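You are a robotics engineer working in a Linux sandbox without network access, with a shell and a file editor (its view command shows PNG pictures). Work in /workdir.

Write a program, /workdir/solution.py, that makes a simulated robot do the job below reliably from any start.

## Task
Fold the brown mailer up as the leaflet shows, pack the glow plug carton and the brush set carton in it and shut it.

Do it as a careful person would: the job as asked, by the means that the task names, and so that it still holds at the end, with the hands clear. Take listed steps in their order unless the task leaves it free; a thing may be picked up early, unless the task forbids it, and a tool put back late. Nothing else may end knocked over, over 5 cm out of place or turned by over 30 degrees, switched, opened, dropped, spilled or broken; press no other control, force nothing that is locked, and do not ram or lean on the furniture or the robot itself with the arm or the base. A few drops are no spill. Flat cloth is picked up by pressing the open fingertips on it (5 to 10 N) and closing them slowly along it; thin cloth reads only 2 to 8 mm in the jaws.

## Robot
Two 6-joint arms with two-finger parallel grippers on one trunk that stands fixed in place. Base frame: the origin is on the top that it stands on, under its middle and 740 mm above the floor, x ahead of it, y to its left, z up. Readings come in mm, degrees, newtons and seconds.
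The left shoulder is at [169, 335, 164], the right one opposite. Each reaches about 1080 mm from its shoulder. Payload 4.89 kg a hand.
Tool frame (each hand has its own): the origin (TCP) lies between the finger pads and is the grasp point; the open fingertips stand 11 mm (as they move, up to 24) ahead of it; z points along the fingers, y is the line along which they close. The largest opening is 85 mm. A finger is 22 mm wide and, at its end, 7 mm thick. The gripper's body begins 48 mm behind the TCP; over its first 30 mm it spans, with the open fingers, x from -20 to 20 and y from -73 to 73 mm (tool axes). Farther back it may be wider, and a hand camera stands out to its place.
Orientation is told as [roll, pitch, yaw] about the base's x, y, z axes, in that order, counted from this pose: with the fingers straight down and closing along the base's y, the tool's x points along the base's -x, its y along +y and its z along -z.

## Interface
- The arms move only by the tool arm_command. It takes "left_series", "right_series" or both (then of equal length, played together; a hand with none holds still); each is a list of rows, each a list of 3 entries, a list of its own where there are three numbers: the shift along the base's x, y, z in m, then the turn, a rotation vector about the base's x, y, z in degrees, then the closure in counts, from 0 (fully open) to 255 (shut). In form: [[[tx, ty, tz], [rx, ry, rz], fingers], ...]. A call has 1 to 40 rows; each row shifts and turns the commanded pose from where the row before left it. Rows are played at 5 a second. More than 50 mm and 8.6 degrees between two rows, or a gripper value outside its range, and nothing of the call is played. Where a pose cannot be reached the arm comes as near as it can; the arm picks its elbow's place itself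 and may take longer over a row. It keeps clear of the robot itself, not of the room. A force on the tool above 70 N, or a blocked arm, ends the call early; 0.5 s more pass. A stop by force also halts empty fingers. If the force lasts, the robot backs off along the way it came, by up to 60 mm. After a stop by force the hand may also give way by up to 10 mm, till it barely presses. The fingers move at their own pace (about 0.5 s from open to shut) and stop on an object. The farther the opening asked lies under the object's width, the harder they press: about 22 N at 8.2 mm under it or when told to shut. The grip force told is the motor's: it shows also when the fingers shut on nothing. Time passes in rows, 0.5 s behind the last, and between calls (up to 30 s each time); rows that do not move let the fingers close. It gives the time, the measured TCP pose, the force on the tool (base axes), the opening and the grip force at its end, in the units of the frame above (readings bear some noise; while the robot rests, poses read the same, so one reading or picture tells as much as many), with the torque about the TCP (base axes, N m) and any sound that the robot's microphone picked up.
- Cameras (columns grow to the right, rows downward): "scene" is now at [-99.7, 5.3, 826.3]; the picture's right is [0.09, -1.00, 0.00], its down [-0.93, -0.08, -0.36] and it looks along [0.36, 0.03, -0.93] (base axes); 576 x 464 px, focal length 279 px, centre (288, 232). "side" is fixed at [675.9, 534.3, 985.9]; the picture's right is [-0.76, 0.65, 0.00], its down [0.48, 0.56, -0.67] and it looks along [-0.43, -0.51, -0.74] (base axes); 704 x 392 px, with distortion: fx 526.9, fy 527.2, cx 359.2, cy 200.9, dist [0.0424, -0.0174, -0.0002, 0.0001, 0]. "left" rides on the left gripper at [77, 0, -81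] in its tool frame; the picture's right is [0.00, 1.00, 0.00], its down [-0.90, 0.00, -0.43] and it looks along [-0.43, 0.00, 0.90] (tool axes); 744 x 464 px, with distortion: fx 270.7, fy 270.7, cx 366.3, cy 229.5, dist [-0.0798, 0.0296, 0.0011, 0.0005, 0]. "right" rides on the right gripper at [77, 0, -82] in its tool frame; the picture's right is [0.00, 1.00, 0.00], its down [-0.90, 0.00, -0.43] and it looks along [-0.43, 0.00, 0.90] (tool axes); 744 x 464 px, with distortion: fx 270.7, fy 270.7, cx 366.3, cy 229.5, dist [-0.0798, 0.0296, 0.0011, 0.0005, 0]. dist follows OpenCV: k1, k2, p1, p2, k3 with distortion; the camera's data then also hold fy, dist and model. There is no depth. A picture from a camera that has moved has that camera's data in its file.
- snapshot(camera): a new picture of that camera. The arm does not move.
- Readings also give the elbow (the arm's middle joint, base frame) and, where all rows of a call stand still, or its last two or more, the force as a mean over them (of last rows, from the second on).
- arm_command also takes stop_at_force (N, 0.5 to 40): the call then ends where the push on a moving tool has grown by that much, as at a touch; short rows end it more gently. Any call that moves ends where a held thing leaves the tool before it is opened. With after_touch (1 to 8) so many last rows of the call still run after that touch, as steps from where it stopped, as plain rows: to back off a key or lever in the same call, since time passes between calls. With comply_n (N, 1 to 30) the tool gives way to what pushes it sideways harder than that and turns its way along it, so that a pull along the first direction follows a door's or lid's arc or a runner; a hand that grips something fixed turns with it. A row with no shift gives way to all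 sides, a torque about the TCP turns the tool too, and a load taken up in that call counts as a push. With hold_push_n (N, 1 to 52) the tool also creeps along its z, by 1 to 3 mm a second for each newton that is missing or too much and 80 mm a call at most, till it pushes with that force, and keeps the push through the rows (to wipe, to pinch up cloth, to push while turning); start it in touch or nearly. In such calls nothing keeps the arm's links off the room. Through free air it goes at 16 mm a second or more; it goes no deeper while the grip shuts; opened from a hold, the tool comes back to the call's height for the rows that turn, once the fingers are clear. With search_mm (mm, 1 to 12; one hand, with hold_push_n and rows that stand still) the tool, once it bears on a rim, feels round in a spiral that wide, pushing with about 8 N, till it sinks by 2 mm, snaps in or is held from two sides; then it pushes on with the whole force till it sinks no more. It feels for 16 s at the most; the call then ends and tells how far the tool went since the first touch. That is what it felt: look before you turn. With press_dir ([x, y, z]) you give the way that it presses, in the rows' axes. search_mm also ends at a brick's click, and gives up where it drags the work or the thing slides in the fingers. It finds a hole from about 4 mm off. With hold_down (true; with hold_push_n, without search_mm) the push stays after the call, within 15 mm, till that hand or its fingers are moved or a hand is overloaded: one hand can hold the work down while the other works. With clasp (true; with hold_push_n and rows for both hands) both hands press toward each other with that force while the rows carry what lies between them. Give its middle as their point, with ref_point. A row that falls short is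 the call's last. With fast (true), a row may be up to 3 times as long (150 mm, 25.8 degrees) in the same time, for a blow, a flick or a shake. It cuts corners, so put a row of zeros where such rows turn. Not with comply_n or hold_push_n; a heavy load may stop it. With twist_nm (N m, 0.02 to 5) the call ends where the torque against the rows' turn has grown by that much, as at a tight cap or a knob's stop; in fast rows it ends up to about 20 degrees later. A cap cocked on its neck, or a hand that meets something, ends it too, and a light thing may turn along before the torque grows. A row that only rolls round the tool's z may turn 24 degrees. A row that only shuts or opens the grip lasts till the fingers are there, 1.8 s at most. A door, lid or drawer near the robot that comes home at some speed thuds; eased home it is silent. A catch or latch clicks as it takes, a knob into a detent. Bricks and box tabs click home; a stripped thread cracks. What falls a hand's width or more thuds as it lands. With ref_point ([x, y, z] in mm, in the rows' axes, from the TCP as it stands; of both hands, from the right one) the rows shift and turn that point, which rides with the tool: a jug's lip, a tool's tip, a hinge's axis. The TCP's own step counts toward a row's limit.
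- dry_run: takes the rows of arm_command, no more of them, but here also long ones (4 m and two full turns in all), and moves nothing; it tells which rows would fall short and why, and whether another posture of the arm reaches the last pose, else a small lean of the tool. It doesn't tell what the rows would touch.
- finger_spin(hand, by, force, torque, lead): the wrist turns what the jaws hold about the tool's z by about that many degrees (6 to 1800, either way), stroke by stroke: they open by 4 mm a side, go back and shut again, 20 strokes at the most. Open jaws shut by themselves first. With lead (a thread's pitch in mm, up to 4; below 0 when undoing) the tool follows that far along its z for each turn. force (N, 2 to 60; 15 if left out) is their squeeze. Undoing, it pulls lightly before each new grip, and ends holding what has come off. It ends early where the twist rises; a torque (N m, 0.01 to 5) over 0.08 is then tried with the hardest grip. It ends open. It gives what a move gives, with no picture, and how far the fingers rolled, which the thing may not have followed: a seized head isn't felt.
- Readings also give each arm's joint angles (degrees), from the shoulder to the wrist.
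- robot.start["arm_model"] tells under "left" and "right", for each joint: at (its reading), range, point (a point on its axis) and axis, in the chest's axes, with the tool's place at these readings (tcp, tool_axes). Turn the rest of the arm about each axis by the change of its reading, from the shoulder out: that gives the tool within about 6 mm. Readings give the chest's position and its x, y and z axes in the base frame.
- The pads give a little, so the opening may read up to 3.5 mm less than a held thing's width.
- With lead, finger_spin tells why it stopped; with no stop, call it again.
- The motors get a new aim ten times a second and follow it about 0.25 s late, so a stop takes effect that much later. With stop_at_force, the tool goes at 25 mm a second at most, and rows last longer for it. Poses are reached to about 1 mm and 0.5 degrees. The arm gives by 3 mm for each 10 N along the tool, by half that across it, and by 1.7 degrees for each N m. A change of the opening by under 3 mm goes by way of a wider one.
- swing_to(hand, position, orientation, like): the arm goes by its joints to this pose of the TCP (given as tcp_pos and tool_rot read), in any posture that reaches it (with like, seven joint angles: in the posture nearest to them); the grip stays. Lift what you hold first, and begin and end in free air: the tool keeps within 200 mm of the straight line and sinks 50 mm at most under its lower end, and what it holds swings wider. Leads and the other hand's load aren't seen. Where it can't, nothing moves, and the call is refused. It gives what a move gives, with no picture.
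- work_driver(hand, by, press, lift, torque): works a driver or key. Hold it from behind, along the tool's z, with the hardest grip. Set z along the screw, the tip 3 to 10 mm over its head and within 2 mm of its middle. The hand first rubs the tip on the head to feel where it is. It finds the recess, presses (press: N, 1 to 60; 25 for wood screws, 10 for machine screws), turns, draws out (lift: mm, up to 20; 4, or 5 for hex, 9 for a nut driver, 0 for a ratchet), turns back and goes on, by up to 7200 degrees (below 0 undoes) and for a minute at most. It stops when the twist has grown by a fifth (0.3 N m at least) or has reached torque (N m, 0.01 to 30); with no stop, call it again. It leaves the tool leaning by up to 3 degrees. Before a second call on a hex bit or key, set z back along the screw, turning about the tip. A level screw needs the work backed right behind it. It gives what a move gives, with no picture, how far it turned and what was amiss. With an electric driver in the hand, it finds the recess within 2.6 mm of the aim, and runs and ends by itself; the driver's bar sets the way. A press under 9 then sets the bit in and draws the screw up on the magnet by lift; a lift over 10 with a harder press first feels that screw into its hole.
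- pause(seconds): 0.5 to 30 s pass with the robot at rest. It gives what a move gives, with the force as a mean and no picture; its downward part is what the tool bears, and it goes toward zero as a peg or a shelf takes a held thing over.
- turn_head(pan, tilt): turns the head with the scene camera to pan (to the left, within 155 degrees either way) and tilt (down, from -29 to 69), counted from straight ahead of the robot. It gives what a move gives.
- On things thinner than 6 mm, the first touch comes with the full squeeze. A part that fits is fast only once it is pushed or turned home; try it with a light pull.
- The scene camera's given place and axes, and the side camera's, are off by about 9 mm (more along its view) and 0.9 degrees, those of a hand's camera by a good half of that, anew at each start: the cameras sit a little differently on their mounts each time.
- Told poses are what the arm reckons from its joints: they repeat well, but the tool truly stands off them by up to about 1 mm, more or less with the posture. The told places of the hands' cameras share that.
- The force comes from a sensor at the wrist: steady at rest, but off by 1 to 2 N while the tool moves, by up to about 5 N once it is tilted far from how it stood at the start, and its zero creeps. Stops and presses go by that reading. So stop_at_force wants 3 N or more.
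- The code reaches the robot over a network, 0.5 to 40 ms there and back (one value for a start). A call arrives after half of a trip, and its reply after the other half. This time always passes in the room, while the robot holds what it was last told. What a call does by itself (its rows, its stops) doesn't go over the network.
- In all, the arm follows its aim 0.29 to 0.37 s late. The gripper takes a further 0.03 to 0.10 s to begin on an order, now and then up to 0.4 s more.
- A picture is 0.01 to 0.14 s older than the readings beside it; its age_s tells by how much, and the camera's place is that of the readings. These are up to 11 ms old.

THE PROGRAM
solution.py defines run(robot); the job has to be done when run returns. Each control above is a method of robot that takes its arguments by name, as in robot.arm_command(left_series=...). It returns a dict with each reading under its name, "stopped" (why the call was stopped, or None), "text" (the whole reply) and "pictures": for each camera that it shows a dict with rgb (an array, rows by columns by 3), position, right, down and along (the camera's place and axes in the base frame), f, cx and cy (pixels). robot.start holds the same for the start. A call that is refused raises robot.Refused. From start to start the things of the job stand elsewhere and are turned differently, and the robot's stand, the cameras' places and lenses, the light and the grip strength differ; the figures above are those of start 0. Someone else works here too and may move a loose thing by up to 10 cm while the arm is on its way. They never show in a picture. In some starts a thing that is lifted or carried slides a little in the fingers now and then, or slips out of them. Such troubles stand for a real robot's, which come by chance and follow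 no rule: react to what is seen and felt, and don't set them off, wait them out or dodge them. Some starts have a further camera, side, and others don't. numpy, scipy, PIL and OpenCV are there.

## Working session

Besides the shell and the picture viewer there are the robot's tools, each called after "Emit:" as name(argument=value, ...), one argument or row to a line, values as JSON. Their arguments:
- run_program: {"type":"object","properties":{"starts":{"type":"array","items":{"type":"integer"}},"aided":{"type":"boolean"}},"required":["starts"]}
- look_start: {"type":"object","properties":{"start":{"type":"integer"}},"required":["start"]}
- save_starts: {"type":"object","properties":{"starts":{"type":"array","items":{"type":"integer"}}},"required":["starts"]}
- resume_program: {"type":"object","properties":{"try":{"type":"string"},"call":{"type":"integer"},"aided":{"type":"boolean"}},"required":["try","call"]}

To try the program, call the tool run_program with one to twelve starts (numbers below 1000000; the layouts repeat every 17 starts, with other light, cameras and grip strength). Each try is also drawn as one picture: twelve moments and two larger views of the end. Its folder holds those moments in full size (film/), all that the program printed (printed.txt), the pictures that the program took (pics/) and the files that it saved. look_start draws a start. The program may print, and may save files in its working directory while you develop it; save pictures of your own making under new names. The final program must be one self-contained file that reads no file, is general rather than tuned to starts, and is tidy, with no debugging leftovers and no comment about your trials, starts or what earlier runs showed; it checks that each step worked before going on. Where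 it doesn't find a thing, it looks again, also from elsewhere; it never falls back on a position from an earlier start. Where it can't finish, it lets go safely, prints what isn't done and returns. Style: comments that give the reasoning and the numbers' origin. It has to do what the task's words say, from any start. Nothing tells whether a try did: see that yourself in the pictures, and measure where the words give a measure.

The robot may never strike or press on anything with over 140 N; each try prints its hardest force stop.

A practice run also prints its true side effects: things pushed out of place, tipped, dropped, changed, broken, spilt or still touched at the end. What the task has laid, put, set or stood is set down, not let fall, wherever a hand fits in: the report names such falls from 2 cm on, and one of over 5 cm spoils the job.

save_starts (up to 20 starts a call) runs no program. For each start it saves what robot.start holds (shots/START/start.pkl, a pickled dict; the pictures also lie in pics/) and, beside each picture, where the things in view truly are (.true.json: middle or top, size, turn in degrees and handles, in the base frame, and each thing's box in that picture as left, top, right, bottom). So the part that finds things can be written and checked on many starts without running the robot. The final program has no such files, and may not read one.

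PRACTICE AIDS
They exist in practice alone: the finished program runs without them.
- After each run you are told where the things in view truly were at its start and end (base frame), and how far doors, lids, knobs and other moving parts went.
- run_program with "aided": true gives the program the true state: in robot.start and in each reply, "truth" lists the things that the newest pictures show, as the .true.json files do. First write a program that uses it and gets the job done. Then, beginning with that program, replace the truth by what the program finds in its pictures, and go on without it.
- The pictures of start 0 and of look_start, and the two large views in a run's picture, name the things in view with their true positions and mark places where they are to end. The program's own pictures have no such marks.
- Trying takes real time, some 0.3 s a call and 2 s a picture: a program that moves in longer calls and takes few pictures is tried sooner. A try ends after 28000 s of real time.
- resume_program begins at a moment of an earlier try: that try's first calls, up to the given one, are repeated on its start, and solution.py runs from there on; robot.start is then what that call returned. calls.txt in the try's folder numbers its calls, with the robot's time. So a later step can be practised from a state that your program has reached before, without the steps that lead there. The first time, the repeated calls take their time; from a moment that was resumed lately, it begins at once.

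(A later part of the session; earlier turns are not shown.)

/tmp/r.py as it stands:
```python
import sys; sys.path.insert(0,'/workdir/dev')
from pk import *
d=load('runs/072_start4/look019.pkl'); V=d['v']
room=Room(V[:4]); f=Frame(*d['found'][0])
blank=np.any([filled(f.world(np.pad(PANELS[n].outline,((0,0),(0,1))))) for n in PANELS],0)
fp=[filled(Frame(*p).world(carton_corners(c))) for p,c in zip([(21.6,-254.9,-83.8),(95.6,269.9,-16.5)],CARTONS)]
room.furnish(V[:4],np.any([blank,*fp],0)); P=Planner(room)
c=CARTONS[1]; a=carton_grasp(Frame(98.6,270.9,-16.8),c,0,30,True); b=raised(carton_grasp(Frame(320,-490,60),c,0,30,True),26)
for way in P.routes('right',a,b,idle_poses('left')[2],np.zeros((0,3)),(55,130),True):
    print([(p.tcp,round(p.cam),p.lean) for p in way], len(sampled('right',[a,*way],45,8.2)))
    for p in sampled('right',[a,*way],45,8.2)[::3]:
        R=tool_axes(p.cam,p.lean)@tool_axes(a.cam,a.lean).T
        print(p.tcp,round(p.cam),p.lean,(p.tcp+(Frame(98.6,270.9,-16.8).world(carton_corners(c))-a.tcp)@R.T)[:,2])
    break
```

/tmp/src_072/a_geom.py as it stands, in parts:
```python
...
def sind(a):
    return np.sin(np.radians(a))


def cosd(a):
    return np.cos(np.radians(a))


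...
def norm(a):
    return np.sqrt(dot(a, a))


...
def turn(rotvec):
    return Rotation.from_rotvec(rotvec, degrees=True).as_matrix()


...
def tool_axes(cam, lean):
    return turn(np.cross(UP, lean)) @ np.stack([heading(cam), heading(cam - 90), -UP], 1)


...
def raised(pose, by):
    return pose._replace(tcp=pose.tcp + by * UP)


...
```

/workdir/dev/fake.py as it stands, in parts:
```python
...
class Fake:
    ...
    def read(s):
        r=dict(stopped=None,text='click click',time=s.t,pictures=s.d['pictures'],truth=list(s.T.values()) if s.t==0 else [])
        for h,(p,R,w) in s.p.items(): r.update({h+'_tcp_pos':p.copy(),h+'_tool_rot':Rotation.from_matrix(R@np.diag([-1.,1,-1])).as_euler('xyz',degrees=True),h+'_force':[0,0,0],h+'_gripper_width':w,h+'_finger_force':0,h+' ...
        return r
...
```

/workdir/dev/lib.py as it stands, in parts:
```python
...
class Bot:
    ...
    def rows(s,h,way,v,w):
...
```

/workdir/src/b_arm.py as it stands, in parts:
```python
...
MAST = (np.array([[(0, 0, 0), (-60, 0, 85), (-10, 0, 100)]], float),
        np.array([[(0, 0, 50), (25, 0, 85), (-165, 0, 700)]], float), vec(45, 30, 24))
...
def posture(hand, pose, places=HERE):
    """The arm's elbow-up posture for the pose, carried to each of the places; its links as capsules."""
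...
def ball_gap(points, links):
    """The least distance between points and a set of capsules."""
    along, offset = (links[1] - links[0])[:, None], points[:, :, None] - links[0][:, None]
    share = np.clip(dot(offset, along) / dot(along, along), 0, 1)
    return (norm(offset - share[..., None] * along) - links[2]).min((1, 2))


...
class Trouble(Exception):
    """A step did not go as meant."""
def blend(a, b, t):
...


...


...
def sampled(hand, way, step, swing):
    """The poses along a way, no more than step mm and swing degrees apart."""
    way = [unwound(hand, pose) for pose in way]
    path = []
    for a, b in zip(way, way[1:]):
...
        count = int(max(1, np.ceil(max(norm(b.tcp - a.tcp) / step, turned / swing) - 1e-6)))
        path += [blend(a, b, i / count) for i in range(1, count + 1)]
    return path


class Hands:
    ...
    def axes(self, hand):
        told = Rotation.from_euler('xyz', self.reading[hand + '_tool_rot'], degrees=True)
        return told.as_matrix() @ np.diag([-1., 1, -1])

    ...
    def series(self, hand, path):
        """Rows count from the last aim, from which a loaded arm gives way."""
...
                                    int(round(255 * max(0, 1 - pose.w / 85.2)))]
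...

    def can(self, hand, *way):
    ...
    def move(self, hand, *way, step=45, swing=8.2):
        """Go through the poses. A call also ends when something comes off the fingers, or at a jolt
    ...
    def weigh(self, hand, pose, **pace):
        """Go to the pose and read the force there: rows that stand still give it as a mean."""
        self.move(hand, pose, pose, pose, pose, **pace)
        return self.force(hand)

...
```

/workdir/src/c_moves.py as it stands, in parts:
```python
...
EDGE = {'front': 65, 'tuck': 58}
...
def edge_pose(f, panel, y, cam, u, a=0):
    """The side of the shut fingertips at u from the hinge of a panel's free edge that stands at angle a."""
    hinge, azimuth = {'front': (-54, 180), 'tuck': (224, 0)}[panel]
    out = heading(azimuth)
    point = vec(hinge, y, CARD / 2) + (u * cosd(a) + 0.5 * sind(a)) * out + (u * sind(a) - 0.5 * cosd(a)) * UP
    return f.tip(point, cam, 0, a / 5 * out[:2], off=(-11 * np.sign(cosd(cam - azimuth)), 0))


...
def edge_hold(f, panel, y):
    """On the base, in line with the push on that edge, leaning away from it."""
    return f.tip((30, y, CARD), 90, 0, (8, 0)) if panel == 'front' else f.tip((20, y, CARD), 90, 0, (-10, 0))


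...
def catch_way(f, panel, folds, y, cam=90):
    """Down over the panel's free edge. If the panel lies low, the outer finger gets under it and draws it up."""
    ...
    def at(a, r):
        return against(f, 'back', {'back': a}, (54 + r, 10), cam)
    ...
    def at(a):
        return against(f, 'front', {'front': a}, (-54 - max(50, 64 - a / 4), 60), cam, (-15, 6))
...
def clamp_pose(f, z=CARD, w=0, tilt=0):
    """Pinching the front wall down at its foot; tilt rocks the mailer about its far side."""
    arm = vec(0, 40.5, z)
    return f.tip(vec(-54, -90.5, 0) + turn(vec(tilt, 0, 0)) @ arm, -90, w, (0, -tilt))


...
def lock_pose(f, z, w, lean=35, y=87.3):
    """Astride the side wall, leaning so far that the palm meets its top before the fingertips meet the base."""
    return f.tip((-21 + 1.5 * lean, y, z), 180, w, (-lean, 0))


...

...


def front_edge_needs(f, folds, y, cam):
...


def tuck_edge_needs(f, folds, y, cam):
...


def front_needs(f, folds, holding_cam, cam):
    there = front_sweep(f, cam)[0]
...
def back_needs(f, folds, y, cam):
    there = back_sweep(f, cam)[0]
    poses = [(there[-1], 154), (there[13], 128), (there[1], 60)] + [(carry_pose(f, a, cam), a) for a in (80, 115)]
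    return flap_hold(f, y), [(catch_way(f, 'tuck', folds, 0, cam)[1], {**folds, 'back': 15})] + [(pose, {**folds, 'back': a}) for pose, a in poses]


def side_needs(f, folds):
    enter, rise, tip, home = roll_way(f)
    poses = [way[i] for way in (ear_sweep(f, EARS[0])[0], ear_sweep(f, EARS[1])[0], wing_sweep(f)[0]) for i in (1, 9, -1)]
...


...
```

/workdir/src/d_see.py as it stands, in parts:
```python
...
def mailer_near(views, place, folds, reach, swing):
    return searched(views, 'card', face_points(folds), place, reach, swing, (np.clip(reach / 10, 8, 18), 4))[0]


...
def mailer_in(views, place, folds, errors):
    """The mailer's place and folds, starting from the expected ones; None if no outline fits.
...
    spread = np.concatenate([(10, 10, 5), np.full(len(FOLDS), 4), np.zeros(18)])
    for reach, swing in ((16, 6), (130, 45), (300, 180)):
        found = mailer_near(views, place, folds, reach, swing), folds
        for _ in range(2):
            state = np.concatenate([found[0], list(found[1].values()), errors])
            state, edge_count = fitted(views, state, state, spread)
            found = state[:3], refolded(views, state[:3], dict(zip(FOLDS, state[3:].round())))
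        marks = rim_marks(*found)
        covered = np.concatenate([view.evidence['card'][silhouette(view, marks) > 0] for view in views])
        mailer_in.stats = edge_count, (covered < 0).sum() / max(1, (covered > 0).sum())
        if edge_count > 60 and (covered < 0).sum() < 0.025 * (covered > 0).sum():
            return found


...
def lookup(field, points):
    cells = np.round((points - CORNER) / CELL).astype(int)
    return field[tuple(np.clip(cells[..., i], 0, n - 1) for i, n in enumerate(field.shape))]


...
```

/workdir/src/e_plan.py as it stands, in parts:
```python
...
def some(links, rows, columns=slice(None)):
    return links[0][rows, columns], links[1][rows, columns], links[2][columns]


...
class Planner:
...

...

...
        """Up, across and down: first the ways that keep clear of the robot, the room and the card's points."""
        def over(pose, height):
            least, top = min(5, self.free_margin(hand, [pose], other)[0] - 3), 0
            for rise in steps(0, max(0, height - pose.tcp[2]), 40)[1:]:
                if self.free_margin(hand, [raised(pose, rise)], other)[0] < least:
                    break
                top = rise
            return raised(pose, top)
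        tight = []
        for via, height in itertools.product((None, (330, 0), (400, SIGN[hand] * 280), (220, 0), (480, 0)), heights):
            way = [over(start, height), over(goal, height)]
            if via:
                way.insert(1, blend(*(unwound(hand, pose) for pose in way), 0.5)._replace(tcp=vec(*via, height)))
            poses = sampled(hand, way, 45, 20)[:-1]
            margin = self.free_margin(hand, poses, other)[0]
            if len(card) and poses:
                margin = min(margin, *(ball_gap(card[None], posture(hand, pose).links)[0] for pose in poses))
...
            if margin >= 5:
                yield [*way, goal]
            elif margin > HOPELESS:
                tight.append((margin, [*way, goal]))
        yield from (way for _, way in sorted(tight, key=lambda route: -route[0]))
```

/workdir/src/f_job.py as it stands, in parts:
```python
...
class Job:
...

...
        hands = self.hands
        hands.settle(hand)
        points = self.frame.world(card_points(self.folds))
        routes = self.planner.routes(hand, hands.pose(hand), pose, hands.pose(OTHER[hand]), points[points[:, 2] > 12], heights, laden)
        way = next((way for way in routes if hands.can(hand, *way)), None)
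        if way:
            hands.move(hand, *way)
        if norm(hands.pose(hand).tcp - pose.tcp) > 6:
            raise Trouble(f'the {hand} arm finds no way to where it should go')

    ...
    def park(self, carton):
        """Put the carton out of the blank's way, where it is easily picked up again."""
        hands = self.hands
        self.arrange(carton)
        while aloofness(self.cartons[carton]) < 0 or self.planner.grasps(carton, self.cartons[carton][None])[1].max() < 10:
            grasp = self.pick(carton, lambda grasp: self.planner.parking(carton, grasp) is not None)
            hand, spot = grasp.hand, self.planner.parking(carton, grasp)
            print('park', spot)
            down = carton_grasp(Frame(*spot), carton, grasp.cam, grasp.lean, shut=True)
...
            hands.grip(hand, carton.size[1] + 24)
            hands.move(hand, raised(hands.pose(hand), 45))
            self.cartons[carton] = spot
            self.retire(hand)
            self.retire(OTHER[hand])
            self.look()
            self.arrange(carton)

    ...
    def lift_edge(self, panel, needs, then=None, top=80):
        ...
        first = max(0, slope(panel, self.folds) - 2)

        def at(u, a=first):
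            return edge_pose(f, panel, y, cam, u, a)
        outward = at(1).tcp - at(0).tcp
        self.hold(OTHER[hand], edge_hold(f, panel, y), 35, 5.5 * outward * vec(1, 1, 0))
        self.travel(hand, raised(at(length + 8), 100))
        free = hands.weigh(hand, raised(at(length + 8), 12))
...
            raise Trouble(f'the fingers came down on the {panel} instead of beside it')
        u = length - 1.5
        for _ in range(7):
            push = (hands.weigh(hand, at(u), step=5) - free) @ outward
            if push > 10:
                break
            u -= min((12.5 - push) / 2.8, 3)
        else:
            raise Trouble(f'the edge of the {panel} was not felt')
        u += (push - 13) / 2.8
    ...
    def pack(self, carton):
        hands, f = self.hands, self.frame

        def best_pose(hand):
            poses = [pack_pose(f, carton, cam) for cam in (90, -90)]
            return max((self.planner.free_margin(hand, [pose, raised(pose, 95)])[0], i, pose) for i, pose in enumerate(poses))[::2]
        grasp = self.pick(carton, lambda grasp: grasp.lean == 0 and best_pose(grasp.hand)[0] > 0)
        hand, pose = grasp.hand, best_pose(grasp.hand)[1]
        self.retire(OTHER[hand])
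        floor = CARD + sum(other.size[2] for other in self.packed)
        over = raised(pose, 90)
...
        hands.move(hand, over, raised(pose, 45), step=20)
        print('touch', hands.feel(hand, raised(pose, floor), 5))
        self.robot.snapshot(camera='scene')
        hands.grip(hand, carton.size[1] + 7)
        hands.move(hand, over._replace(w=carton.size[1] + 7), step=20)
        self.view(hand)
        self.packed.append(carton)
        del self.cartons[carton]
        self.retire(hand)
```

```bash
cd /workdir; cp -r src /tmp/src_072; cat > /tmp/ed.py <<'E'
import sys
def sub(f,a,b,n=1):
    p='/workdir/src/'+f; s=open(p).read()
    assert s.count(a)>=1,(f,a[:60],'missing')
    assert n==0 or s.count(a)==n,(f,a[:60],s.count(a))
    open(p,'w').write(s.replace(a,b))
E
cat > /tmp/e1.py <<'E'
from ed import sub
sub('b_arm.py','''    return Pose(*[p + (q - p) * t for p, q in zip(a[:3], b[:3])], b.w)
''','''    """The lean turns along with the camera, so that what the hand carries stays level."""
    cam = a.cam + (b.cam - a.cam) * t
    lean = sum(share * turn((cam - pose.cam) * UP) @ pose.lean for pose, share in ((a, 1 - t), (b, t)))
    return Pose(a.tcp + (b.tcp - a.tcp) * t, cam, lean, b.w)


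def rotation_between(a, b):
    return Rotation.from_matrix(tool_axes(b.cam, b.lean) @ tool_axes(a.cam, a.lean).T).as_rotvec(degrees=True)
''')
sub('b_arm.py','''        turned = np.hypot(b.cam - a.cam, norm(b.lean - a.lean))
''','''        turned = 50 * max(norm(rotation_between(blend(a, b, t), blend(a, b, t + 0.02))) for t in (0, 0.98))
''')
sub('b_arm.py','''        rows = []
        for last, pose in zip([self.aim[hand], *path], path):
            change = tool_axes(pose.cam, pose.lean) @ tool_axes(last.cam, last.lean).T
            rows.append([((pose.tcp - last.tcp) / 1000).tolist(),
                         Rotation.from_matrix(change).as_rotvec(degrees=True).tolist(),
                         int(round(255 * max(0, 1 - pose.w / 85.2)))])
        return {hand + '_series': rows}
''','''        return {hand + '_series': [[((pose.tcp - last.tcp) / 1000).tolist(), rotation_between(last, pose).tolist(),
                                    int(round(255 * max(0, 1 - pose.w / 85.2)))]
                                   for last, pose in zip([self.aim[hand], *path], path)]}
''')
sub('c_moves.py','''(u * cosd(a) + 1.8 * sind(a)) * out + (u * sind(a) - 1.8 * cosd(a)) * UP''','''(u * cosd(a) + 0.5 * sind(a)) * out + (u * sind(a) - 0.5 * cosd(a)) * UP''')
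sub('c_moves.py','''def front_edge_needs(f, folds, y, cam):
    return edge_hold(f, 'front', y), [(edge_pose(f, 'front', y, cam, 73), folds),
                                      (edge_pose(f, 'front', y, cam, 65, 80), {**folds, 'front': 80})]


def tuck_edge_needs(f, folds, y, cam):
    return edge_hold(f, 'tuck', y), [(edge_pose(f, 'tuck', y, cam, 66), folds),
                                     (edge_pose(f, 'tuck', y, cam, 58, 80), {**folds, 'tuck': 80})]
''','''def edge_needs(f, folds, panel, y, cam):
    poses = [(edge_pose(f, panel, y, cam, EDGE[panel] + beyond, a), {**folds, panel: max(a, 20)}) for beyond, a in ((8, 0), (0, 80))]
    return edge_hold(f, panel, y), poses


def front_edge_needs(f, folds, y, cam):
    return edge_needs(f, folds, 'front', y, cam)


def tuck_edge_needs(f, folds, y, cam):
    return edge_needs(f, folds, 'tuck', y, cam)
''')
sub('c_moves.py','''[(catch_way(f, 'tuck', folds, 0, cam)[1], folds)] + [(pose''','''[(catch_way(f, 'tuck', folds, 0, cam)[1], {**folds, 'back': 15})] + [(pose''')
sub('c_moves.py','''    poses += [enter[1], tip[4], home[0], lock_pose(f, 1, 0)]
    return clamp_pose(f), [(pose, folds) for pose in poses] + [(rise[4], {**folds, ('outer', 1): 45})]''','''    poses += [tip[4], home[0], lock_pose(f, 1, 0)]
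    return clamp_pose(f), [(pose, folds) for pose in poses] + [(pose, {**folds, ('outer', 1): a}) for pose, a in ((enter[1], 12), (rise[4], 45))]''')
sub('d_see.py','''    Somebody may have moved it by 100 mm, so the second search is that much wider."""''','''    Somebody may have moved it by 100 mm, or a slide gone wrong, so the search widens twice."""''')
sub('d_see.py','''((16, 6), (130, 45))''','''((16, 6), (130, 45), (300, 180))''')
sub('d_see.py','''(max(8, reach / 10), 4))[0]''','''(np.clip(reach / 10, 8, 18), 4))[0]''')
sub('e_plan.py','''    def routes(self, hand, start, goal, other, card, heights):
        """Up, across and down: first the ways that keep clear of the robot, the room and the card's points."""
''','''    def load_margin(self, hand, poses, other, card):
        """For a carton in the hand, taken as three balls in a row."""
        balls = np.array([pose.tcp + tool_axes(pose.cam, pose.lean) @ vec(x, 0, 15) for pose in poses for x in (-40, 0, 40)])
        things = MAST, posture(OTHER[hand], other).links, some(posture(hand, poses[0]).links, slice(None), slice(1))
        return min(lookup(self.room.free, balls).min(), norm(balls[:, None] - card).min(initial=np.inf),
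                   *(ball_gap(balls[None], thing)[0] for thing in things)) - 26

    def routes(self, hand, start, goal, other, card, heights, laden):
        """Up, across and down: first the ways that keep clear of the robot, the room and the card's points."""
''')
sub('e_plan.py','''            if margin >= 5:
                yield''','''            if laden and poses:
                margin = min(margin, self.load_margin(hand, poses, other, card))
            if margin >= 5:
                yield''')
sub('f_job.py','''    def travel(self, hand, pose, heights=(275, 350, 440)):''','''    def travel(self, hand, pose, heights=(275, 350, 440), laden=False):''')
sub('f_job.py','''points[points[:, 2] > 12], heights)''','''points[points[:, 2] > 12], heights, laden)''')
sub('f_job.py','''            self.travel(hand, raised(down, 26), (55, 130))
            hands.move(hand, raised(down, 0.5), step=13)''','''            hands.move(hand, raised(hands.aim[hand], 30))
            self.travel(hand, raised(down, 30), (0, 130, 275), laden=True)
            hands.move(hand, raised(down, 0.5), step=15)''')
sub('f_job.py','''        if (hands.weigh(hand, at(length + 8), step=4) - free)[2] > 7:
            raise Trouble(f'the fingers came down on the {panel} instead of beside it')
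''','''        hands.move(hand, raised(at(length + 8), 3), step=5)
        if (hands.weigh(hand, at(length + 8), step=1.5) - free)[2] > 4:
            raise Trouble(f'the fingers came down on the {panel} instead of beside it')
''')
sub('f_job.py','''        self.travel(hand, over._replace(tcp=over.tcp - 30 * f.axes[:, 0]), (110, 275))''','''        hands.move(hand, raised(hands.aim[hand], 45))
        self.travel(hand, over._replace(tcp=over.tcp - 45 * f.axes[:, 0]), (over.tcp[2], 275), laden=True)''')
E
cd /tmp && python3 e1.py && cd /workdir && sed -i 's/(55,130))/(55,130),True)/' /tmp/r.py && python3 /tmp/r.py | head -8
```

```text
[(array([108.6, 267.9,  30.6]), -17, array([28.7, -8.7,  0. ])), (array([330.,   0.,  55.]), 202, array([-27.9, -11. ,   0. ])), (array([ 325.2, -481. ,   56.6]), 60, array([15., 26.,  0.])), (array([ 325.2, -481. ,   56.6]), 60, array([15., 26.,  0.]))] 38
[108.6 267.9  30.6] 343 [28.7 -8.7  0. ] [-0. -0. -0.  0.]
[145.5 223.2  34.6] 320 [ 22.8 -19.4   0. ] [4.1 4.1 4.1 4.1]
[182.4 178.6  38.7] 296 [ 13.2 -27.    0. ] [8.1 8.1 8.1 8.1]
[219.3 133.9  42.8] 272 [  1.3 -30.    0. ] [12.2 12.2 12.2 12.2]
[256.2  89.3  46.9] 249 [-10.8 -28.    0. ] [16.3 16.3 16.3 16.3]
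[293.1  44.6  50.9] 225 [-21.1 -21.3   0. ] [20.4 20.4 20.4 20.4]
[330.   0.  55.] 202 [-27.9 -11.    0. ] [24.4 24.4 24.4 24.4]
```

Emit:
run_program(
  starts=[4,12,0,14],
  aided=true,
)

```text
start 4: the program ran to its end; ended at 482 s after 200 calls; force stops 0; side effects: none; picture: runs/073_start4/film.png
truly, at the start (base frame, mm): brown mailer middle [242.0, 14.0, 2.0], turned 114.0 degrees; glow plug carton middle [21.0, -252.0, 9.0], turned -81.0 degrees; brown mailer inside top [238.0, 13.0, 3.0], turned 114.0 degrees; brush set carton middle [99.0, 272.0, 10.0], turned 163.0 degrees
truly, at the end (base frame, mm): brown mailer middle [194.0, -61.0, 2.0], turned -18.0 degrees; glow plug carton middle [319.0, 589.0, 9.0], turned 59.0 degrees; brown mailer inside top [195.0, -57.0, 3.0], turned -18.0 degrees; brush set carton middle [320.0, -489.0, 10.0], turned -120.0 degrees; brown mailer right lid wing middle [307.0, -46.0, 119.0], turned to 0.1 degrees (shut 90.0, open 0.0); brown mailer right front ear middle [273.0, -163.0, 30.0], turned to -36.1 degrees (shut 90.0, open 0.0); brown mailer tuck flap middle [205.0, -26.0, 199.0], turned to 14.7 degrees (shut 90.0, open 0.0); brown mailer right inner wall middle [380.0, -120.0, 2.0], turned to 0.6 degrees (shut 90.0, open 0.0); brown mailer right wall top middle [346.0, -109.0, 2.0], turned to -0.6 degrees (shut 90.0, open 0.0); brown mailer right outer wall middle [312.0, -98.0, 2.0], turned to 0.1 degrees (shut 90.0, open 0.0); brown mailer lid middle [209.0, -15.0, 119.0], turned to 0.3 degrees (shut 90.0, open 0.0); brown mailer right back ear middle [317.0, -31.0, 33.0], turned to -32.3 degrees (shut 90.0, open 0.0); brown mailer front wall middle [176.0, -117.0, 33.0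], turned to 79.9 degrees (shut 90.0, open 0.0)
truly, parts that move: brown mailer right front ear turns from 90 (shut) to 0 (open) degrees: -0 at the start, -67.9 to -0 on the way, -36.1 at the end; brown mailer right inner wall turns from 90 (shut) to 0 (open) degrees: 0 at the start, 0 to 1 on the way, 0.6 at the end; brown mailer right wall top turns from 90 (shut) to 0 (open) degrees: 0 at the start, -0.9 to 0 on the way, -0.6 at the end; brown mailer front wall turns from 90 (shut) to 0 (open) degrees: 0 at the start, 0 to 158 on the way, 79.9 at the end; brown mailer right outer wall turns from 90 (shut) to 0 (open) degrees: -0 at the start, -0.2 to 0.7 on the way, 0.1 at the end; brown mailer left inner wall turns from 90 (shut) to 0 (open) degrees: 0 at the start, 0 to 0 on the way, -0 at the end; brown mailer left wall top turns from 90 (shut) to 0 (open) degrees: 0 at the start, 0 to 0 on the way, -0 at the end; brown mailer left outer wall turns from 90 (shut) to 0 (open) degrees: -0 at the start, -0 to 0.2 on the way, 0 at the end
mishap: no place was found where the arms can do the next step
mishap: no place was found where the arms can do the next step
mishap: no place was found where the arms can do the next step
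mishap: no place was found where the arms can do the next step
TROUBLE too many attempts failed

start 12: the program ran to its end; ended at 490 s after 200 calls; force stops 0; side effects: none; picture: runs/073_start12/film.png
truly, at the start (base frame, mm): brown mailer middle [168.0, 50.0, 2.0], turned -101.0 degrees; glow plug carton middle [295.0, 311.0, 9.0], turned -126.0 degrees; brown mailer inside top [172.0, 50.0, 3.0], turned -101.0 degrees; brush set carton middle [22.0, -226.0, 10.0], turned -38.0 degrees; leaflet middle [571.0, 148.0, 133.0], turned -87.0 degrees; pen pot middle [710.0, 500.0, 49.0], turned -90.0 degrees; brown mailer tuck flap middle [416.0, 2.0, 2.0], turned to -0.0 degrees (shut 90.0, open 0.0); brown mailer lid middle [337.0, 18.0, 2.0], turned to -0.0 degrees (shut 90.0, open 0.0); brown mailer right lid wing middle [317.0, -84.0, 2.0], turned to 0.0 degrees (shut 90.0, open 0.0); brown mailer left lid wing middle [356.0, 119.0, 2.0], turned to 0.0 degrees (shut 90.0, open 0.0); brown mailer left inner wall middle [206.0, 241.0, 2.0], turned to 0.0 degrees (shut 90.0, open 0.0); notebook middle [660.0, -320.0, 7.0], turned -102.0 degrees
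truly, at the end (base frame, mm): brown mailer middle [227.0, 59.0, 2.0], turned -28.0 degrees; glow plug carton middle [358.0, -510.0, 9.0], turned 140.0 degrees; brown mailer inside top [229.0, 63.0, 3.0], turned -28.0 degrees; brush set carton middle [359.0, 509.0, 10.0], turned -139.0 degrees; brown mailer tuck flap middle [246.0, 95.0, 199.0], turned to 12.1 degrees (shut 90.0, open 0.0); leaflet middle [571.0, 148.0, 133.0], turned -87.0 degrees; brown mailer lid middle [250.0, 103.0, 119.0], turned to -1.4 degrees (shut 90.0, open 0.0); brown mailer right lid wing middle [341.0, 53.0, 119.0], turned to 0.1 degrees (shut 90.0, open 0.0); brown mailer left lid wing middle [159.0, 152.0, 119.0], turned to 0.1 degrees (shut 90.0, open 0.0); brown mailer right back ear middle [352.0, 66.0, 33.0], turned to -34.6 degrees (shut 90.0, open 0.0); brown mailer back wall middle [251.0, 105.0, 34.0], turned to 92.9 degrees (shut 90.0, open 0.0); notebook middle [660.0, -320.0, 7.0], turned -102.0 degrees; brown mailer left back ear middle [164.0, 168.0, 33.0], turned to -34.6 degrees (shut 90.0, open 0.0); brown mailer right front ear middle [287.0, -56.0, 30.0], turned to -32.7 degrees (shut 90.0, open 0.0); brown mailer right inner wall middle [398.0, -33.0, 2.0], turned to 0.4 degrees (shut 90.0, open 0.0)
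truly, parts that move: brown mailer tuck flap turns from 90 (shut) to 0 (open) degrees: -0 at the start, -12.1 to 76.4 on the way, 12.1 at the end; brown mailer lid turns from 90 (shut) to 0 (open) degrees: -0 at the start, -16.7 to 6.2 on the way, -1.4 at the end; brown mailer right lid wing turns from 90 (shut) to 0 (open) degrees: 0 at the start, 0 to 0.1 on the way, 0.1 at the end; brown mailer left lid wing turns from 90 (shut) to 0 (open) degrees: 0 at the start, 0 to 0.2 on the way, 0.1 at the end; brown mailer left inner wall turns from 90 (shut) to 0 (open) degrees: 0 at the start, 0 to 0 on the way, 0 at the end; brown mailer left back ear turns from 90 (shut) to 0 (open) degrees: 0 at the start, -69.5 to 0.1 on the way, -34.6 at the end; brown mailer left wall top turns from 90 (shut) to 0 (open) degrees: 0 at the start, 0 to 0.1 on the way, 0.1 at the end; brown mailer left outer wall turns from 90 (shut) to 0 (open) degrees: -0 at the start, -0 to -0 on the way, 0 at the end
mishap: no place was found where the arms can do the next step
mishap: no place was found where the arms can do the next step
mishap: no place was found where the arms can do the next step
mishap: no place was found where the arms can do the next step
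TROUBLE too many attempts failed

start 0: the program ran to its end; ended at 117 s after 84 calls; force stops 0; side effects: none; picture: runs/073_start0/film.png
truly, at the start (base frame, mm): brown mailer middle [277.0, 49.0, 2.0], turned 80.0 degrees; glow plug carton middle [171.0, -321.0, 9.0], turned -67.0 degrees; brown mailer inside top [273.0, 49.0, 3.0], turned 80.0 degrees; brush set carton middle [103.0, 297.0, 10.0], turned 42.0 degrees; brown mailer left front ear middle [340.0, -76.0, 2.0], turned to -0.0 degrees (shut 90.0, open 0.0); brown mailer front wall middle [362.0, 33.0, 2.0], turned to 0.0 degrees (shut 90.0, open 0.0); brown mailer left outer wall middle [254.0, -73.0, 2.0], turned to -0.0 degrees (shut 90.0, open 0.0)
truly, at the end (base frame, mm): brown mailer middle [277.0, 49.0, 2.0], turned 80.0 degrees; glow plug carton middle [340.0, 548.0, 9.0], turned 61.0 degrees; brown mailer inside top [273.0, 49.0, 3.0], turned 80.0 degrees; brush set carton middle [50.0, 253.0, 10.0], turned 40.0 degrees; brown mailer right lid wing middle [127.0, 182.0, 2.0], turned to 0.0 degrees (shut 90.0, open 0.0); brown mailer right back ear middle [213.0, 174.0, 2.0], turned to 0.0 degrees (shut 90.0, open 0.0); brown mailer tuck flap middle [28.0, 95.0, 2.0], turned to -0.0 degrees (shut 90.0, open 0.0); brown mailer lid middle [108.0, 80.0, 2.0], turned to -0.0 degrees (shut 90.0, open 0.0); brown mailer right inner wall middle [312.0, 240.0, 2.0], turned to 0.0 degrees (shut 90.0, open 0.0); brown mailer right wall top middle [306.0, 205.0, 2.0], turned to 0.0 degrees (shut 90.0, open 0.0); brown mailer right outer wall middle [299.0, 170.0, 2.0], turned to -0.0 degrees (shut 90.0, open 0.0); brown mailer back wall middle [192.0, 64.0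, 2.0], turned to -0.0 degrees (shut 90.0, open 0.0); brown mailer left lid wing middle [90.0, -22.0, 2.0], turned to 0.0 degrees (shut 90.0, open 0.0); brown mailer right front ear middle [381.0, 143.0, 2.0], turned to -0.0 degrees (shut 90.0, open 0.0); brown mailer left back ear middle [173.0, -45.0, 2.0], turned to 0.0 degrees (shut 90.0, open 0.0); brown mailer front wall middle [362.0, 33.0, 2.0], turned to 0.0 degrees (shut 90.0, open 0.0)
truly, parts that move: brown mailer left front ear turns from 90 (shut) to 0 (open) degrees: -0 at the start, -0 to -0 on the way, -0 at the end; brown mailer front wall turns from 90 (shut) to 0 (open) degrees: 0 at the start, 0 to 0 on the way, 0 at the end; brown mailer left outer wall turns from 90 (shut) to 0 (open) degrees: -0 at the start, -0 to -0 on the way, -0 at the end; brown mailer right inner wall turns from 90 (shut) to 0 (open) degrees: 0 at the start, 0 to 0 on the way, 0 at the end; brown mailer right wall top turns from 90 (shut) to 0 (open) degrees: 0 at the start, 0 to 0 on the way, 0 at the end; brown mailer right front ear turns from 90 (shut) to 0 (open) degrees: -0 at the start, -0 to -0 on the way, -0 at the end; brown mailer right outer wall turns from 90 (shut) to 0 (open) degrees: -0 at the start, -0 to -0 on the way, -0 at the end; brown mailer right back ear turns from 90 (shut) to 0 (open) degrees: 0 at the start, 0 to 0 on the way, 0 at the end
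#45 48s l22 tip[ 48.7 382.6 113.5] F[-0.7 -0.6 -0.9] w76.4 oF[-0.3 -0.1 -0.1] el98 j7 2 stopped in row 22 (left hand): the arm was blocked (arm near the robot's body)
TROUBLE the left arm finds no way to where it should go

start 14: the program ran to its end; ended at 497 s after 215 calls; force stops 0; side effects: none; picture: runs/073_start14/film.png
truly, at the start (base frame, mm): brown mailer middle [119.0, -154.0, 2.0], turned -103.0 degrees; glow plug carton middle [140.0, 260.0, 9.0], turned -116.0 degrees; brown mailer inside top [123.0, -155.0, 3.0], turned -103.0 degrees; brush set carton middle [289.0, -406.0, 10.0], turned -130.0 degrees; leaflet middle [519.0, -133.0, 133.0], turned -99.0 degrees; brown mailer left lid wing middle [309.0, -90.0, 2.0], turned to 0.0 degrees (shut 90.0, open 0.0); brown mailer tuck flap middle [365.0, -209.0, 2.0], turned to -0.0 degrees (shut 90.0, open 0.0); pen pot middle [710.0, 300.0, 49.0], turned -90.0 degrees
truly, at the end (base frame, mm): brown mailer middle [206.0, 78.0, 2.0], turned -48.0 degrees; glow plug carton middle [362.0, -531.0, 9.0], turned 141.0 degrees; brown mailer inside top [209.0, 81.0, 3.0], turned -48.0 degrees; brush set carton middle [289.0, -406.0, 10.0], turned -130.0 degrees; brown mailer tuck flap middle [234.0, 103.0, 199.0], turned to 14.9 degrees (shut 90.0, open 0.0); leaflet middle [519.0, -133.0, 133.0], turned -99.0 degrees; brown mailer lid middle [242.0, 110.0, 119.0], turned to -1.1 degrees (shut 90.0, open 0.0); brown mailer left lid wing middle [172.0, 187.0, 119.0], turned to 0.0 degrees (shut 90.0, open 0.0); brown mailer right lid wing middle [311.0, 34.0, 119.0], turned to 0.0 degrees (shut 90.0, open 0.0); brown mailer left back ear middle [183.0, 202.0, 33.0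], turned to -35.6 degrees (shut 90.0, open 0.0); brown mailer back wall middle [245.0, 113.0, 34.0], turned to 93.5 degrees (shut 90.0, open 0.0); brown mailer right back ear middle [327.0, 44.0, 33.0], turned to -35.6 degrees (shut 90.0, open 0.0); pen pot middle [710.0, 300.0, 49.0], turned -90.0 degrees; brown mailer right inner wall middle [337.0, -66.0, 2.0], turned to 0.5 degrees (shut 90.0, open 0.0); brown mailer right wall top middle [314.0, -40.0, 2.0], turned to -0.5 degrees (shut 90.0, open 0.0); brown mailer right front ear middle [226.0, -50.0, 29.0], turned to -28.0 degrees (shut 90.0, open 0.0)
truly, parts that move: brown mailer left lid wing turns from 90 (shut) to 0 (open) degrees: 0 at the start, 0 to 0.1 on the way, 0 at the end; brown mailer tuck flap turns from 90 (shut) to 0 (open) degrees: -0 at the start, -14 to 74.4 on the way, 14.9 at the end; brown mailer right lid wing turns from 90 (shut) to 0 (open) degrees: 0 at the start, 0 to 0.1 on the way, 0 at the end; brown mailer lid turns from 90 (shut) to 0 (open) degrees: -0 at the start, -16.6 to 5.8 on the way, -1.1 at the end; brown mailer right back ear turns from 90 (shut) to 0 (open) degrees: 0 at the start, -71 to 0.1 on the way, -35.6 at the end; brown mailer back wall turns from 90 (shut) to 0 (open) degrees: -0 at the start, -0 to 160.3 on the way, 93.5 at the end; brown mailer left back ear turns from 90 (shut) to 0 (open) degrees: 0 at the start, -71 to 0.2 on the way, -35.6 at the end; brown mailer left wall top turns from 90 (shut) to 0 (open) degrees: 0 at the start, 0 to 0 on the way, 0 at the end
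mishap: the edge of the tuck was not felt
mishap: no place was found where the arms can do the next step
mishap: no place was found where the arms can do the next step
mishap: no place was found where the arms can do the next step
TROUBLE too many attempts failed
```

```bash
cd /workdir; for s in 4 12 14; do echo == $s; grep -E "look|needs|slide|mishap|push" runs/073_start$s/log.txt | cut -c1-200 | tail -n +4; done; echo; grep -v dry_run runs/073_start0/log.txt | cut -c1-200 | sed -n '30,70p'
```

```text
== 4
front_edge_needs Way(margin=np.float64(25.0), hand='left', s=1, option=(28, 180)) [ 241.1   14.2 -155.6]
#91 look front=39 at[ 241.   13. -156.] err[1.2 0. ] 0.4
front_needs Way(margin=np.float64(25.0), hand='right', s=1, option=(0, 90)) [ 240.9   13.5 -155.6]
#117 look front=92 fe+=-35 fe-=-36 at[ 240.   13. -156.] err[ 0.4 -0.4] 0.0
slide Way(margin=np.float64(25.0), hand='left', s=1, option=(26,)) [[240.0, 13.0, -156.0], [198.0, -54.0, 70.0]]
#128 look front=91 fe+=-36 fe-=-35 at[196. -53.  71.] err[-0.3 -0.4] 0.7
tuck_edge_needs Way(margin=np.float64(25.0), hand='left', s=-1, option=(42, 0)) [196.3 -53.4  70.7]
#155 look front=91 tuck=40 fe+=-36 fe-=-36 at[196. -54.  71.] err[-0.4 -1. ] 0.6
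back_needs Way(margin=np.float64(13.108654324239097), hand='left', s=1, option=(-175, 90)) [195.8 -53.8  70.6]
#188 look front=79 back=90/159 tuck=12 fe+=-36 be+=-28/-67 fe-=-35 be-=-30 at[194. -61.  73.] err[ 0.2 -0.3] 0.7
front_needs Way(margin=np.float64(-15.0), hand='left', s=1, option=(0, 90)) [194.3 -60.9  72.7]
mishap: no place was found where the arms can do the next step
#191 look front=79 back=90/159 tuck=12 fe+=-35 be+=-29/-67 fe-=-35 be-=-30 at[194. -61.  73.] err[ 0.1 -0.3] 0.8
front_needs Way(margin=np.float64(-15.0), hand='right', s=1, option=(0, 90)) [194.3 -61.   72.8]
mishap: no place was found where the arms can do the next step
#194 look front=79 back=90/159 tuck=12 fe+=-36 be+=-29/-67 fe-=-35 be-=-30 at[194. -61.  73.] err[ 0.1 -0.2] 0.7
front_needs Way(margin=np.float64(-15.0), hand='left', s=-1, option=(0, 90)) [194.2 -61.   72.7]
mishap: no place was found where the arms can do the next step
#197 look front=79 back=90/159 tuck=12 fe+=-35 be+=-29/-67 fe-=-35 be-=-30 at[194. -61.  73.] err[ 0.1 -0.2] 0.8
front_needs Way(margin=np.float64(-15.0), hand='right', s=-1, option=(0, 90)) [194.2 -61.   72.8]
mishap: no place was found where the arms can do the next step
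#200 look front=79 back=90/159 tuck=12 fe+=-35 be+=-29/-67 fe-=-35 be-=-30 at[194. -61.  73.] err[ 0.1 -0.3] 0.8
== 12
tuck_edge_needs Way(margin=np.float64(19.041019439697266), hand='left', s=-1, option=(42, 0)) [169.1  50.  -10.9]
#90 look tuck=40 at[169.  50. -11.] err[ 0.9 -0.1] 0.1
slide Way(margin=np.float64(25.0), hand='left', s=-1, option=(40,)) [[169.0, 50.0, -11.0], [162.0, 54.0, 20.0], [234.0, 72.0, 60.0]]
#101 look tuck=44/40 at[229.  62.  60.] err[ 0.5 -0.4] -0.1
front_edge_needs Way(margin=np.float64(25.0), hand='right', s=1, option=(-28, 180)) [228.6  62.2  59.9]
#129 look front=42/0 tuck=43 at[228.  62.  60.] err[ 0.3 -0.7] -0.2
front_needs Way(margin=np.float64(9.57752787883777), hand='right', s=-1, option=(0, 90)) [227.8  61.9  59.8]
#155 look front=90/156 tuck=43 fe+=-31/-62 fe-=-33 at[229.  63.  61.] err[-0.1 -0.5] -0.3
back_needs Way(margin=np.float64(25.0), hand='left', s=1, option=(-205, 90)) [229.4  62.6  60.7]
#188 look front=79 back=93 tuck=11 fe+=-30 be+=-33 fe-=-31 be-=-35 at[227.  58.  62.] err[-0.8 -0.7] -0.3
front_needs Way(margin=np.float64(-8.11591265590041), hand='right', s=-1, option=(0, 90)) [227.2  58.   61.7]
mishap: no place was found where the arms can do the next step
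#191 look front=80 back=92 tuck=11 fe+=-30 be+=-34 fe-=-31 be-=-36 at[227.  58.  62.] err[-0.8 -0.8] -0.3
front_needs Way(margin=np.float64(-8.694559816458266), hand='right', s=-1, option=(0, 180)) [227.3  57.9  61.7]
mishap: no place was found where the arms can do the next step
#194 look front=79 back=92 tuck=11 fe+=-30 be+=-34 fe-=-31 be-=-36 at[227.  58.  62.] err[-0.8 -0.8] -0.3
front_needs Way(margin=np.float64(-8.69455981645934), hand='right', s=-1, option=(180, 90)) [227.4  57.9  61.7]
mishap: no place was found where the arms can do the next step
#197 look front=79 back=92 tuck=11 fe+=-30 be+=-34 fe-=-31 be-=-36 at[227.  58.  62.] err[-0.8 -0.8] -0.3
front_needs Way(margin=np.float64(-8.694559816459552), hand='right', s=-1, option=(180, 180)) [227.3  58.   61.7]
mishap: no place was found where the arms can do the next step
#200 look front=79 back=92 tuck=11 fe+=-30 be+=-34 fe-=-31 be-=-36 at[227.  58.  62.] err[-0.8 -0.8] -0.3
== 14
#49 look tuck=9/0 at[  55. -113.  -16.] err[-0.2 -1.2] -0.4
tuck_edge_needs Way(margin=np.float64(25.0), hand='left', s=-1, option=(0, 0)) [  55.5 -113.1  -16.4]
mishap: the edge of the tuck was not felt
#80 look  at[  55. -114.  -16.] err[-0.5 -1. ] -0.3
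tuck_edge_needs Way(margin=np.float64(25.0), hand='left', s=-1, option=(0, 180)) [  55.3 -113.8  -16.3]
#108 look tuck=39 at[  54. -114.  -16.] err[-0.3 -1.6] -0.2
slide Way(margin=np.float64(25.0), hand='left', s=1, option=(0,)) [[54.0, -114.0, -16.0], [216.0, 90.0, 40.0]]
#119 look tuck=41 at[209.  79.  41.] err[-2.2 -0.7] 0.7
front_edge_needs Way(margin=np.float64(25.0), hand='right', s=1, option=(-58, 180)) [208.8  79.   40.7]
#147 look front=41/0 tuck=40 at[208.  80.  41.] err[-2.3 -0.9] 0.7
front_needs Way(margin=np.float64(14.060843237822382), hand='right', s=-1, option=(0, 90)) [207.8  79.8  40.7]
#173 look front=89/154 tuck=40 fe+=-27/-55 fe-=-27 at[209.  80.  41.] err[-2.1 -0.8] 0.2
back_needs Way(margin=np.float64(15.99151734460095), hand='left', s=1, option=(-205, 90)) [209.   80.1  41.2]
#206 look front=78 back=94 tuck=15 fe+=-26 be+=-35 fe-=-25 be-=-35 at[205.  76.  43.] err[-1.5 -0.9] 0.6
front_needs Way(margin=np.float64(-4.614807705617032), hand='right', s=-1, option=(0, 90)) [205.5  76.3  42.6]
mishap: no place was found where the arms can do the next step
#209 look front=78 back=94 tuck=15 fe+=-26 be+=-35 fe-=-25 be-=-36 at[206.  76.  43.] err[-1.5 -1.2] 0.5
front_needs Way(margin=np.float64(-4.61511250551019), hand='right', s=-1, option=(0, 180)) [205.6  76.1  42.5]
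mishap: no place was found where the arms can do the next step
#212 look front=78 back=94 tuck=15 fe+=-26 be+=-35 fe-=-25 be-=-36 at[206.  76.  43.] err[-1.5 -1.2] 0.6
front_needs Way(margin=np.float64(-4.614952012726263), hand='right', s=-1, option=(180, 90)) [205.7  76.1  42.6]
mishap: no place was found where the arms can do the next step
#215 look front=78 back=94 tuck=15 fe+=-26 be+=-35 fe-=-25 be-=-36 at[206.  76.  43.] err[-1.5 -1.1] 0.6

grasp glow plug carton [ 137.9 -253.2  -66.1] left [ -66.5 -767.7  380. ] (180, 0) 22.0
#58 74s r17 tip[197.6 863.6 356.8] F[-0.9 -0.1  0. ] w0.0 oF[-0.4 -1.8 -2. ] el101 j7 -2 
#60 78s l20 tip[ 84.8 321.5  58.6] F[-0.3 -0.2  1. ] w75.6 oF[ 0.1  0.3 -0.2] el89 j7 6 
#62 left  at[277.0, 49.0, 2.0] 170 tilt0
hover [ 137.9 -253.2  -66.1] [ 140.9 -253.4  -65.3]
#63 79s l1 tip[ 81.2 320.9  43.7] F[ 0.2 -0.5  1.2] w75.6 oF[-0.2  0.3  0.2] el89 j7 6 
#64 81s l6 tip[ 81.4 321.3  13.5] F[-0.5  0.   1.3] w75.6 oF[-0.3  0.2  0.3] el90 j7 6 
#65 82s l1 tip[ 81.3 321.2   7.7] F[-0.6  0.1  1.5] w52.0 oF[-0.4  0.3 -0.3] el90 j7 6 
park [340. 550.  60.]
#66 83s l1 tip[ 81.5 320.6  37.5] F[-0.5 -0.1 -0.3] w52.0 oF[-0.2  0.1 -0.3] el89 j7 6 
#68 88s l23 tip[  24.8 -502.7   37.5] F[-0.2 -0.2  0. ] w52.0 oF[-0.1 -0.   0.6] el149 j7 10 
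#69 90s l2 tip[  24.1 -503.1    8.1] F[-0.9 -0.4  1.3] w52.0 oF[-0.6  0.7 -0.5] el151 j7 10 
#70 90s l1 tip[  24.1 -503.    14.1] F[-0.7 -0.1  0.8] w75.6 oF[-0.4  0.9 -0.4] el151 j7 10 
#71 92s l2 tip[  23.7 -501.4   59.6] F[-0.7 -0.6  0.3] w75.6 oF[-0.6  0.4 -0.4] el147 j7 10 
#73 95s l13 tip[ -77.5 -273.6  320. ] F[ 0.4 -2.6 -1.6] w0.0 oF[-0.2 -0.  -0.7] el99 j7 24 
#75 99s r17 tip[-182.8  327.   320.6] F[-1.8  0.7 -1.9] w0.0 oF[-0.4 -1.4 -1.5] el99 j7 24 
#76 scene  at[277.0, 49.0, 2.0] 170 tilt0
#77 left  at[277.0, 49.0, 2.0] 170 tilt0
#78 right  at[277.0, 49.0, 2.0] 170 tilt0
#78 look  at[275.  48. 169.] err[1.4 0.8] -0.7
#80 108s l17 tip[ 462.9 -647.3  356. ] F[-0.7 -0.   0.7] w0.0 oF[-0.7  0.9 -1.3] el101 j7 -1 
#82 114s r29 tip[ 176.4 -264.3   55.2] F[ 0.5  1.8 -0.6] w0.0 oF[-0.2  0.1  0.8] el88 j7 -61 
nudge brush set carton [103.3 299.8  41.2] right [-61.7 -54.    0. ]
#84 117s r13 tip[ 219.4 -209.4   54.8] F[0.6 0.7 0.1] w0.0 oF[-0.4 -0.1  1. ] el99 j7 -58 
```

```bash
cd /workdir; for s in 4 12 14; do echo == $s; awk '/^back_needs/{f=1} f' runs/073_start$s/log.txt | grep -v dry_run | cut -c1-170 | sed -n '19,30p'; done; echo; grep -v dry_run runs/073_start0/log.txt | cut -c1-200 | sed -n '20,30p'
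```

```text
== 4
#176 339s l33 tip[ 6.7  7.3 30.1] F[16.5  7.8 48.2] w0.0 oF[-2.9  0.6 27.4] el124 j7 39 
#177 pause {'seconds': 6}
#178 scene back=159 lid=-16 front=80 be-=-67 be+=-67 fe-=-36 at[194.0, -61.0, 2.0] 72 tilt0
#179 349s l16 tip[114.6   7.1 259.2] F[ 0.1  0.1 -0.4] w0.0 oF[-2.6  0.3 27.5] el112 j7 28 
#181 353s l14 tip[411.7 -83.5 320.1] F[-0.7 -1.5  0.3] w0.0 oF[-2.8  0.1 27.7] el99 j7 24 
#182 354s r3 tip[   3.8 -180.5   27.4] F[-0.4  1.1  0.4] w72.0 oF[-0.7 -1.5  0.4] el125 j7 -142 stopped in row 3 (right hand): the held thing left the tool
#183 355s r3 tip[   2.9 -202.6  100. ] F[ 0.2  0.9 -0.7] w72.0 oF[-0.5 -1.6  0.4] el118 j7 -144 
#185 363s r34 tip[-167.1 -271.7  320.3] F[ 0.1 -0.6  2.7] w0.0 oF[-0.8 -1.2  0.6] el99 j7 24 
#186 scene fe-=-36 tuck=15 be-=-32 front=80 at[194.0, -61.0, 2.0] 72 tilt0
#187 left fe-=-36 tuck=15 be-=-32 front=80 at[194.0, -61.0, 2.0] 72 tilt0
#188 right fe-=-36 tuck=15 be-=-32 front=80 at[194.0, -61.0, 2.0] 72 tilt0
#188 look front=79 back=90/159 tuck=12 fe+=-36 be+=-28/-67 fe-=-35 be-=-30 at[194. -61.  73.] err[ 0.2 -0.3] 0.7
== 12
#176 346s l33 tip[ 9.   8.5 29.9] F[16.9  8.8 49.2] w0.0 oF[-1.9  0.8 28.8] el139 j7 15 
#177 pause {'seconds': 6}
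#178 scene back=160 lid=-17 front=79 be+=-70 be-=-70 fe-=-33 at[227.0, 59.0, 2.0] 62 tilt0
#179 356s l16 tip[111.2   7.8 259.6] F[ 0.   0.4 -0.1] w0.0 oF[-1.6 -0.3 28.9] el119 j7 -2 
#181 360s l15 tip[297.9 -39.5 320. ] F[ 0.3 -0.1  0.6] w0.0 oF[-2.1 -0.1 28.8] el99 j7 24 
#182 361s r3 tip[  -0.9 -203.8   27.5] F[-0.2 -0.3  0.5] w71.6 oF[0.4 0.2 1. ] el119 j7 -118 stopped in row 3 (right hand): the held thing left the tool
#183 362s r3 tip[  -0.9 -204.8   99.9] F[-0.3  0.2 -0.2] w71.6 oF[0.3 0.1 1.1] el115 j7 -118 
#185 369s r32 tip[-238.  -323.8  318.9] F[ 1.8  1.2 -0.3] w0.0 oF[ 0.6 -0.6  1. ] el99 j7 24 
#186 scene tuck=12 be-=-35 back=93 be+=-35 fe-=-33 at[227.0, 59.0, 2.0] 62 tilt0
#187 left tuck=12 be-=-35 back=93 be+=-35 fe-=-33 at[227.0, 59.0, 2.0] 62 tilt0
#188 right tuck=12 be-=-35 back=93 be+=-35 fe-=-33 at[227.0, 59.0, 2.0] 62 tilt0
#188 look front=79 back=93 tuck=11 fe+=-30 be+=-33 fe-=-31 be-=-35 at[227.  58.  62.] err[-0.8 -0.7] -0.3
== 14
#194 383s l33 tip[ 7.7  8.3 30.4] F[14.8  8.3 50.3] w0.0 oF[-3.7 -1.  29.9] el142 j7 -5 
#195 pause {'seconds': 6}
#196 scene back=160 lid=-17 front=77 be+=-71 be-=-71 fe-=-28 at[206.0, 78.0, 2.0] 42 tilt0
#197 394s l16 tip[110.7   8.9 259.4] F[-0.5 -0.4 -0.6] w0.0 oF[-3.4 -1.2 29.9] el118 j7 -22 
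#199 398s l17 tip[296.9  38.1 320. ] F[-0.7  0.5  1.6] w0.0 oF[-3.5 -1.5 29.8] el99 j7 24 
#200 399s r3 tip[   0.4 -204.6   24.1] F[-0.4  0.2 -1. ] w72.0 oF[-0.6  1.5  2.3] el130 j7 -98 stopped in row 3 (right hand): the held thing left the tool
#201 400s r3 tip[   0.  -204.7  100.4] F[-0.9 -0.3 -0.5] w72.0 oF[-0.9  1.1  2.6] el125 j7 -98 
#203 407s r30 tip[-109.3 -414.6  318.9] F[-1.7  0.8  0.6] w0.0 oF[-0.6  0.3  2.1] el99 j7 24 
#204 scene tuck=15 be+=-36 back=94 be-=-36 fe-=-28 at[206.0, 78.0, 2.0] 42 tilt0
#205 left tuck=15 be+=-36 back=94 be-=-36 fe-=-28 at[206.0, 78.0, 2.0] 42 tilt0
#206 right tuck=15 be+=-36 back=94 be-=-36 fe-=-28 at[206.0, 78.0, 2.0] 42 tilt0
#206 look front=78 back=94 tuck=15 fe+=-26 be+=-35 fe-=-25 be-=-35 at[205.  76.  43.] err[-1.5 -0.9] 0.6

#43 43s r10 tip[195.9 864.  357.1] F[-0.1  0.6  0. ] w0.0 oF[ 0.1 -1.6 -1.8] el101 j7 -1 
#45 48s l22 tip[ 48.7 382.6 113.5] F[-0.7 -0.6 -0.9] w76.4 oF[-0.3 -0.1 -0.1] el98 j7 2 stopped in row 22 (left hand): the arm was blocked (arm near the robot's body)
#47 56s l24 tip[ -78.  -273.2  320.3] F[-0.3 -1.2 -1.7] w0.0 oF[-0.4  1.  -0.4] el99 j7 24 
#49 61s r25 tip[  5.8 449.5  55.8] F[-1.7 -1.2 -0.4] w0.0 oF[-0.3 -1.7 -2.5] el149 j7 -15 
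nudge glow plug carton [ 167.4 -321.8  -70. ] right [-28.   77.1   0. ]
#51 65s r13 tip[ 40.3 389.3  55.1] F[-1.4 -0.7 -0.8] w0.0 oF[ 0.1 -1.6 -1.6] el146 j7 -1 
#53 69s r17 tip[-183.5  327.4  320.3] F[-0.8  0.6 -2.1] w0.0 oF[-0.2 -2.1 -1.6] el99 j7 24 
#54 scene  at[277.0, 49.0, 2.0] 170 tilt0
#55 left  at[277.0, 49.0, 2.0] 170 tilt0
#56 right  at[277.0, 49.0, 2.0] 170 tilt0
grasp glow plug carton [ 137.9 -253.2  -66.1] left [ -66.5 -767.7  380. ] (180, 0) 22.0
```

```bash
cd /workdir; ls pics | head -40; python3 -c "
from PIL import Image
import glob
f=sorted(glob.glob('runs/073_start12/pics/*left.png'))
print(f[:5])
"
```

```text
m0.png
m1.png
plans.png
t.png
wing.png
['runs/073_start12/pics/000_left.png', 'runs/073_start12/pics/009_left.png', 'runs/073_start12/pics/014_left.png', 'runs/073_start12/pics/049_left.png', 'runs/073_start12/pics/058_left.png']
```

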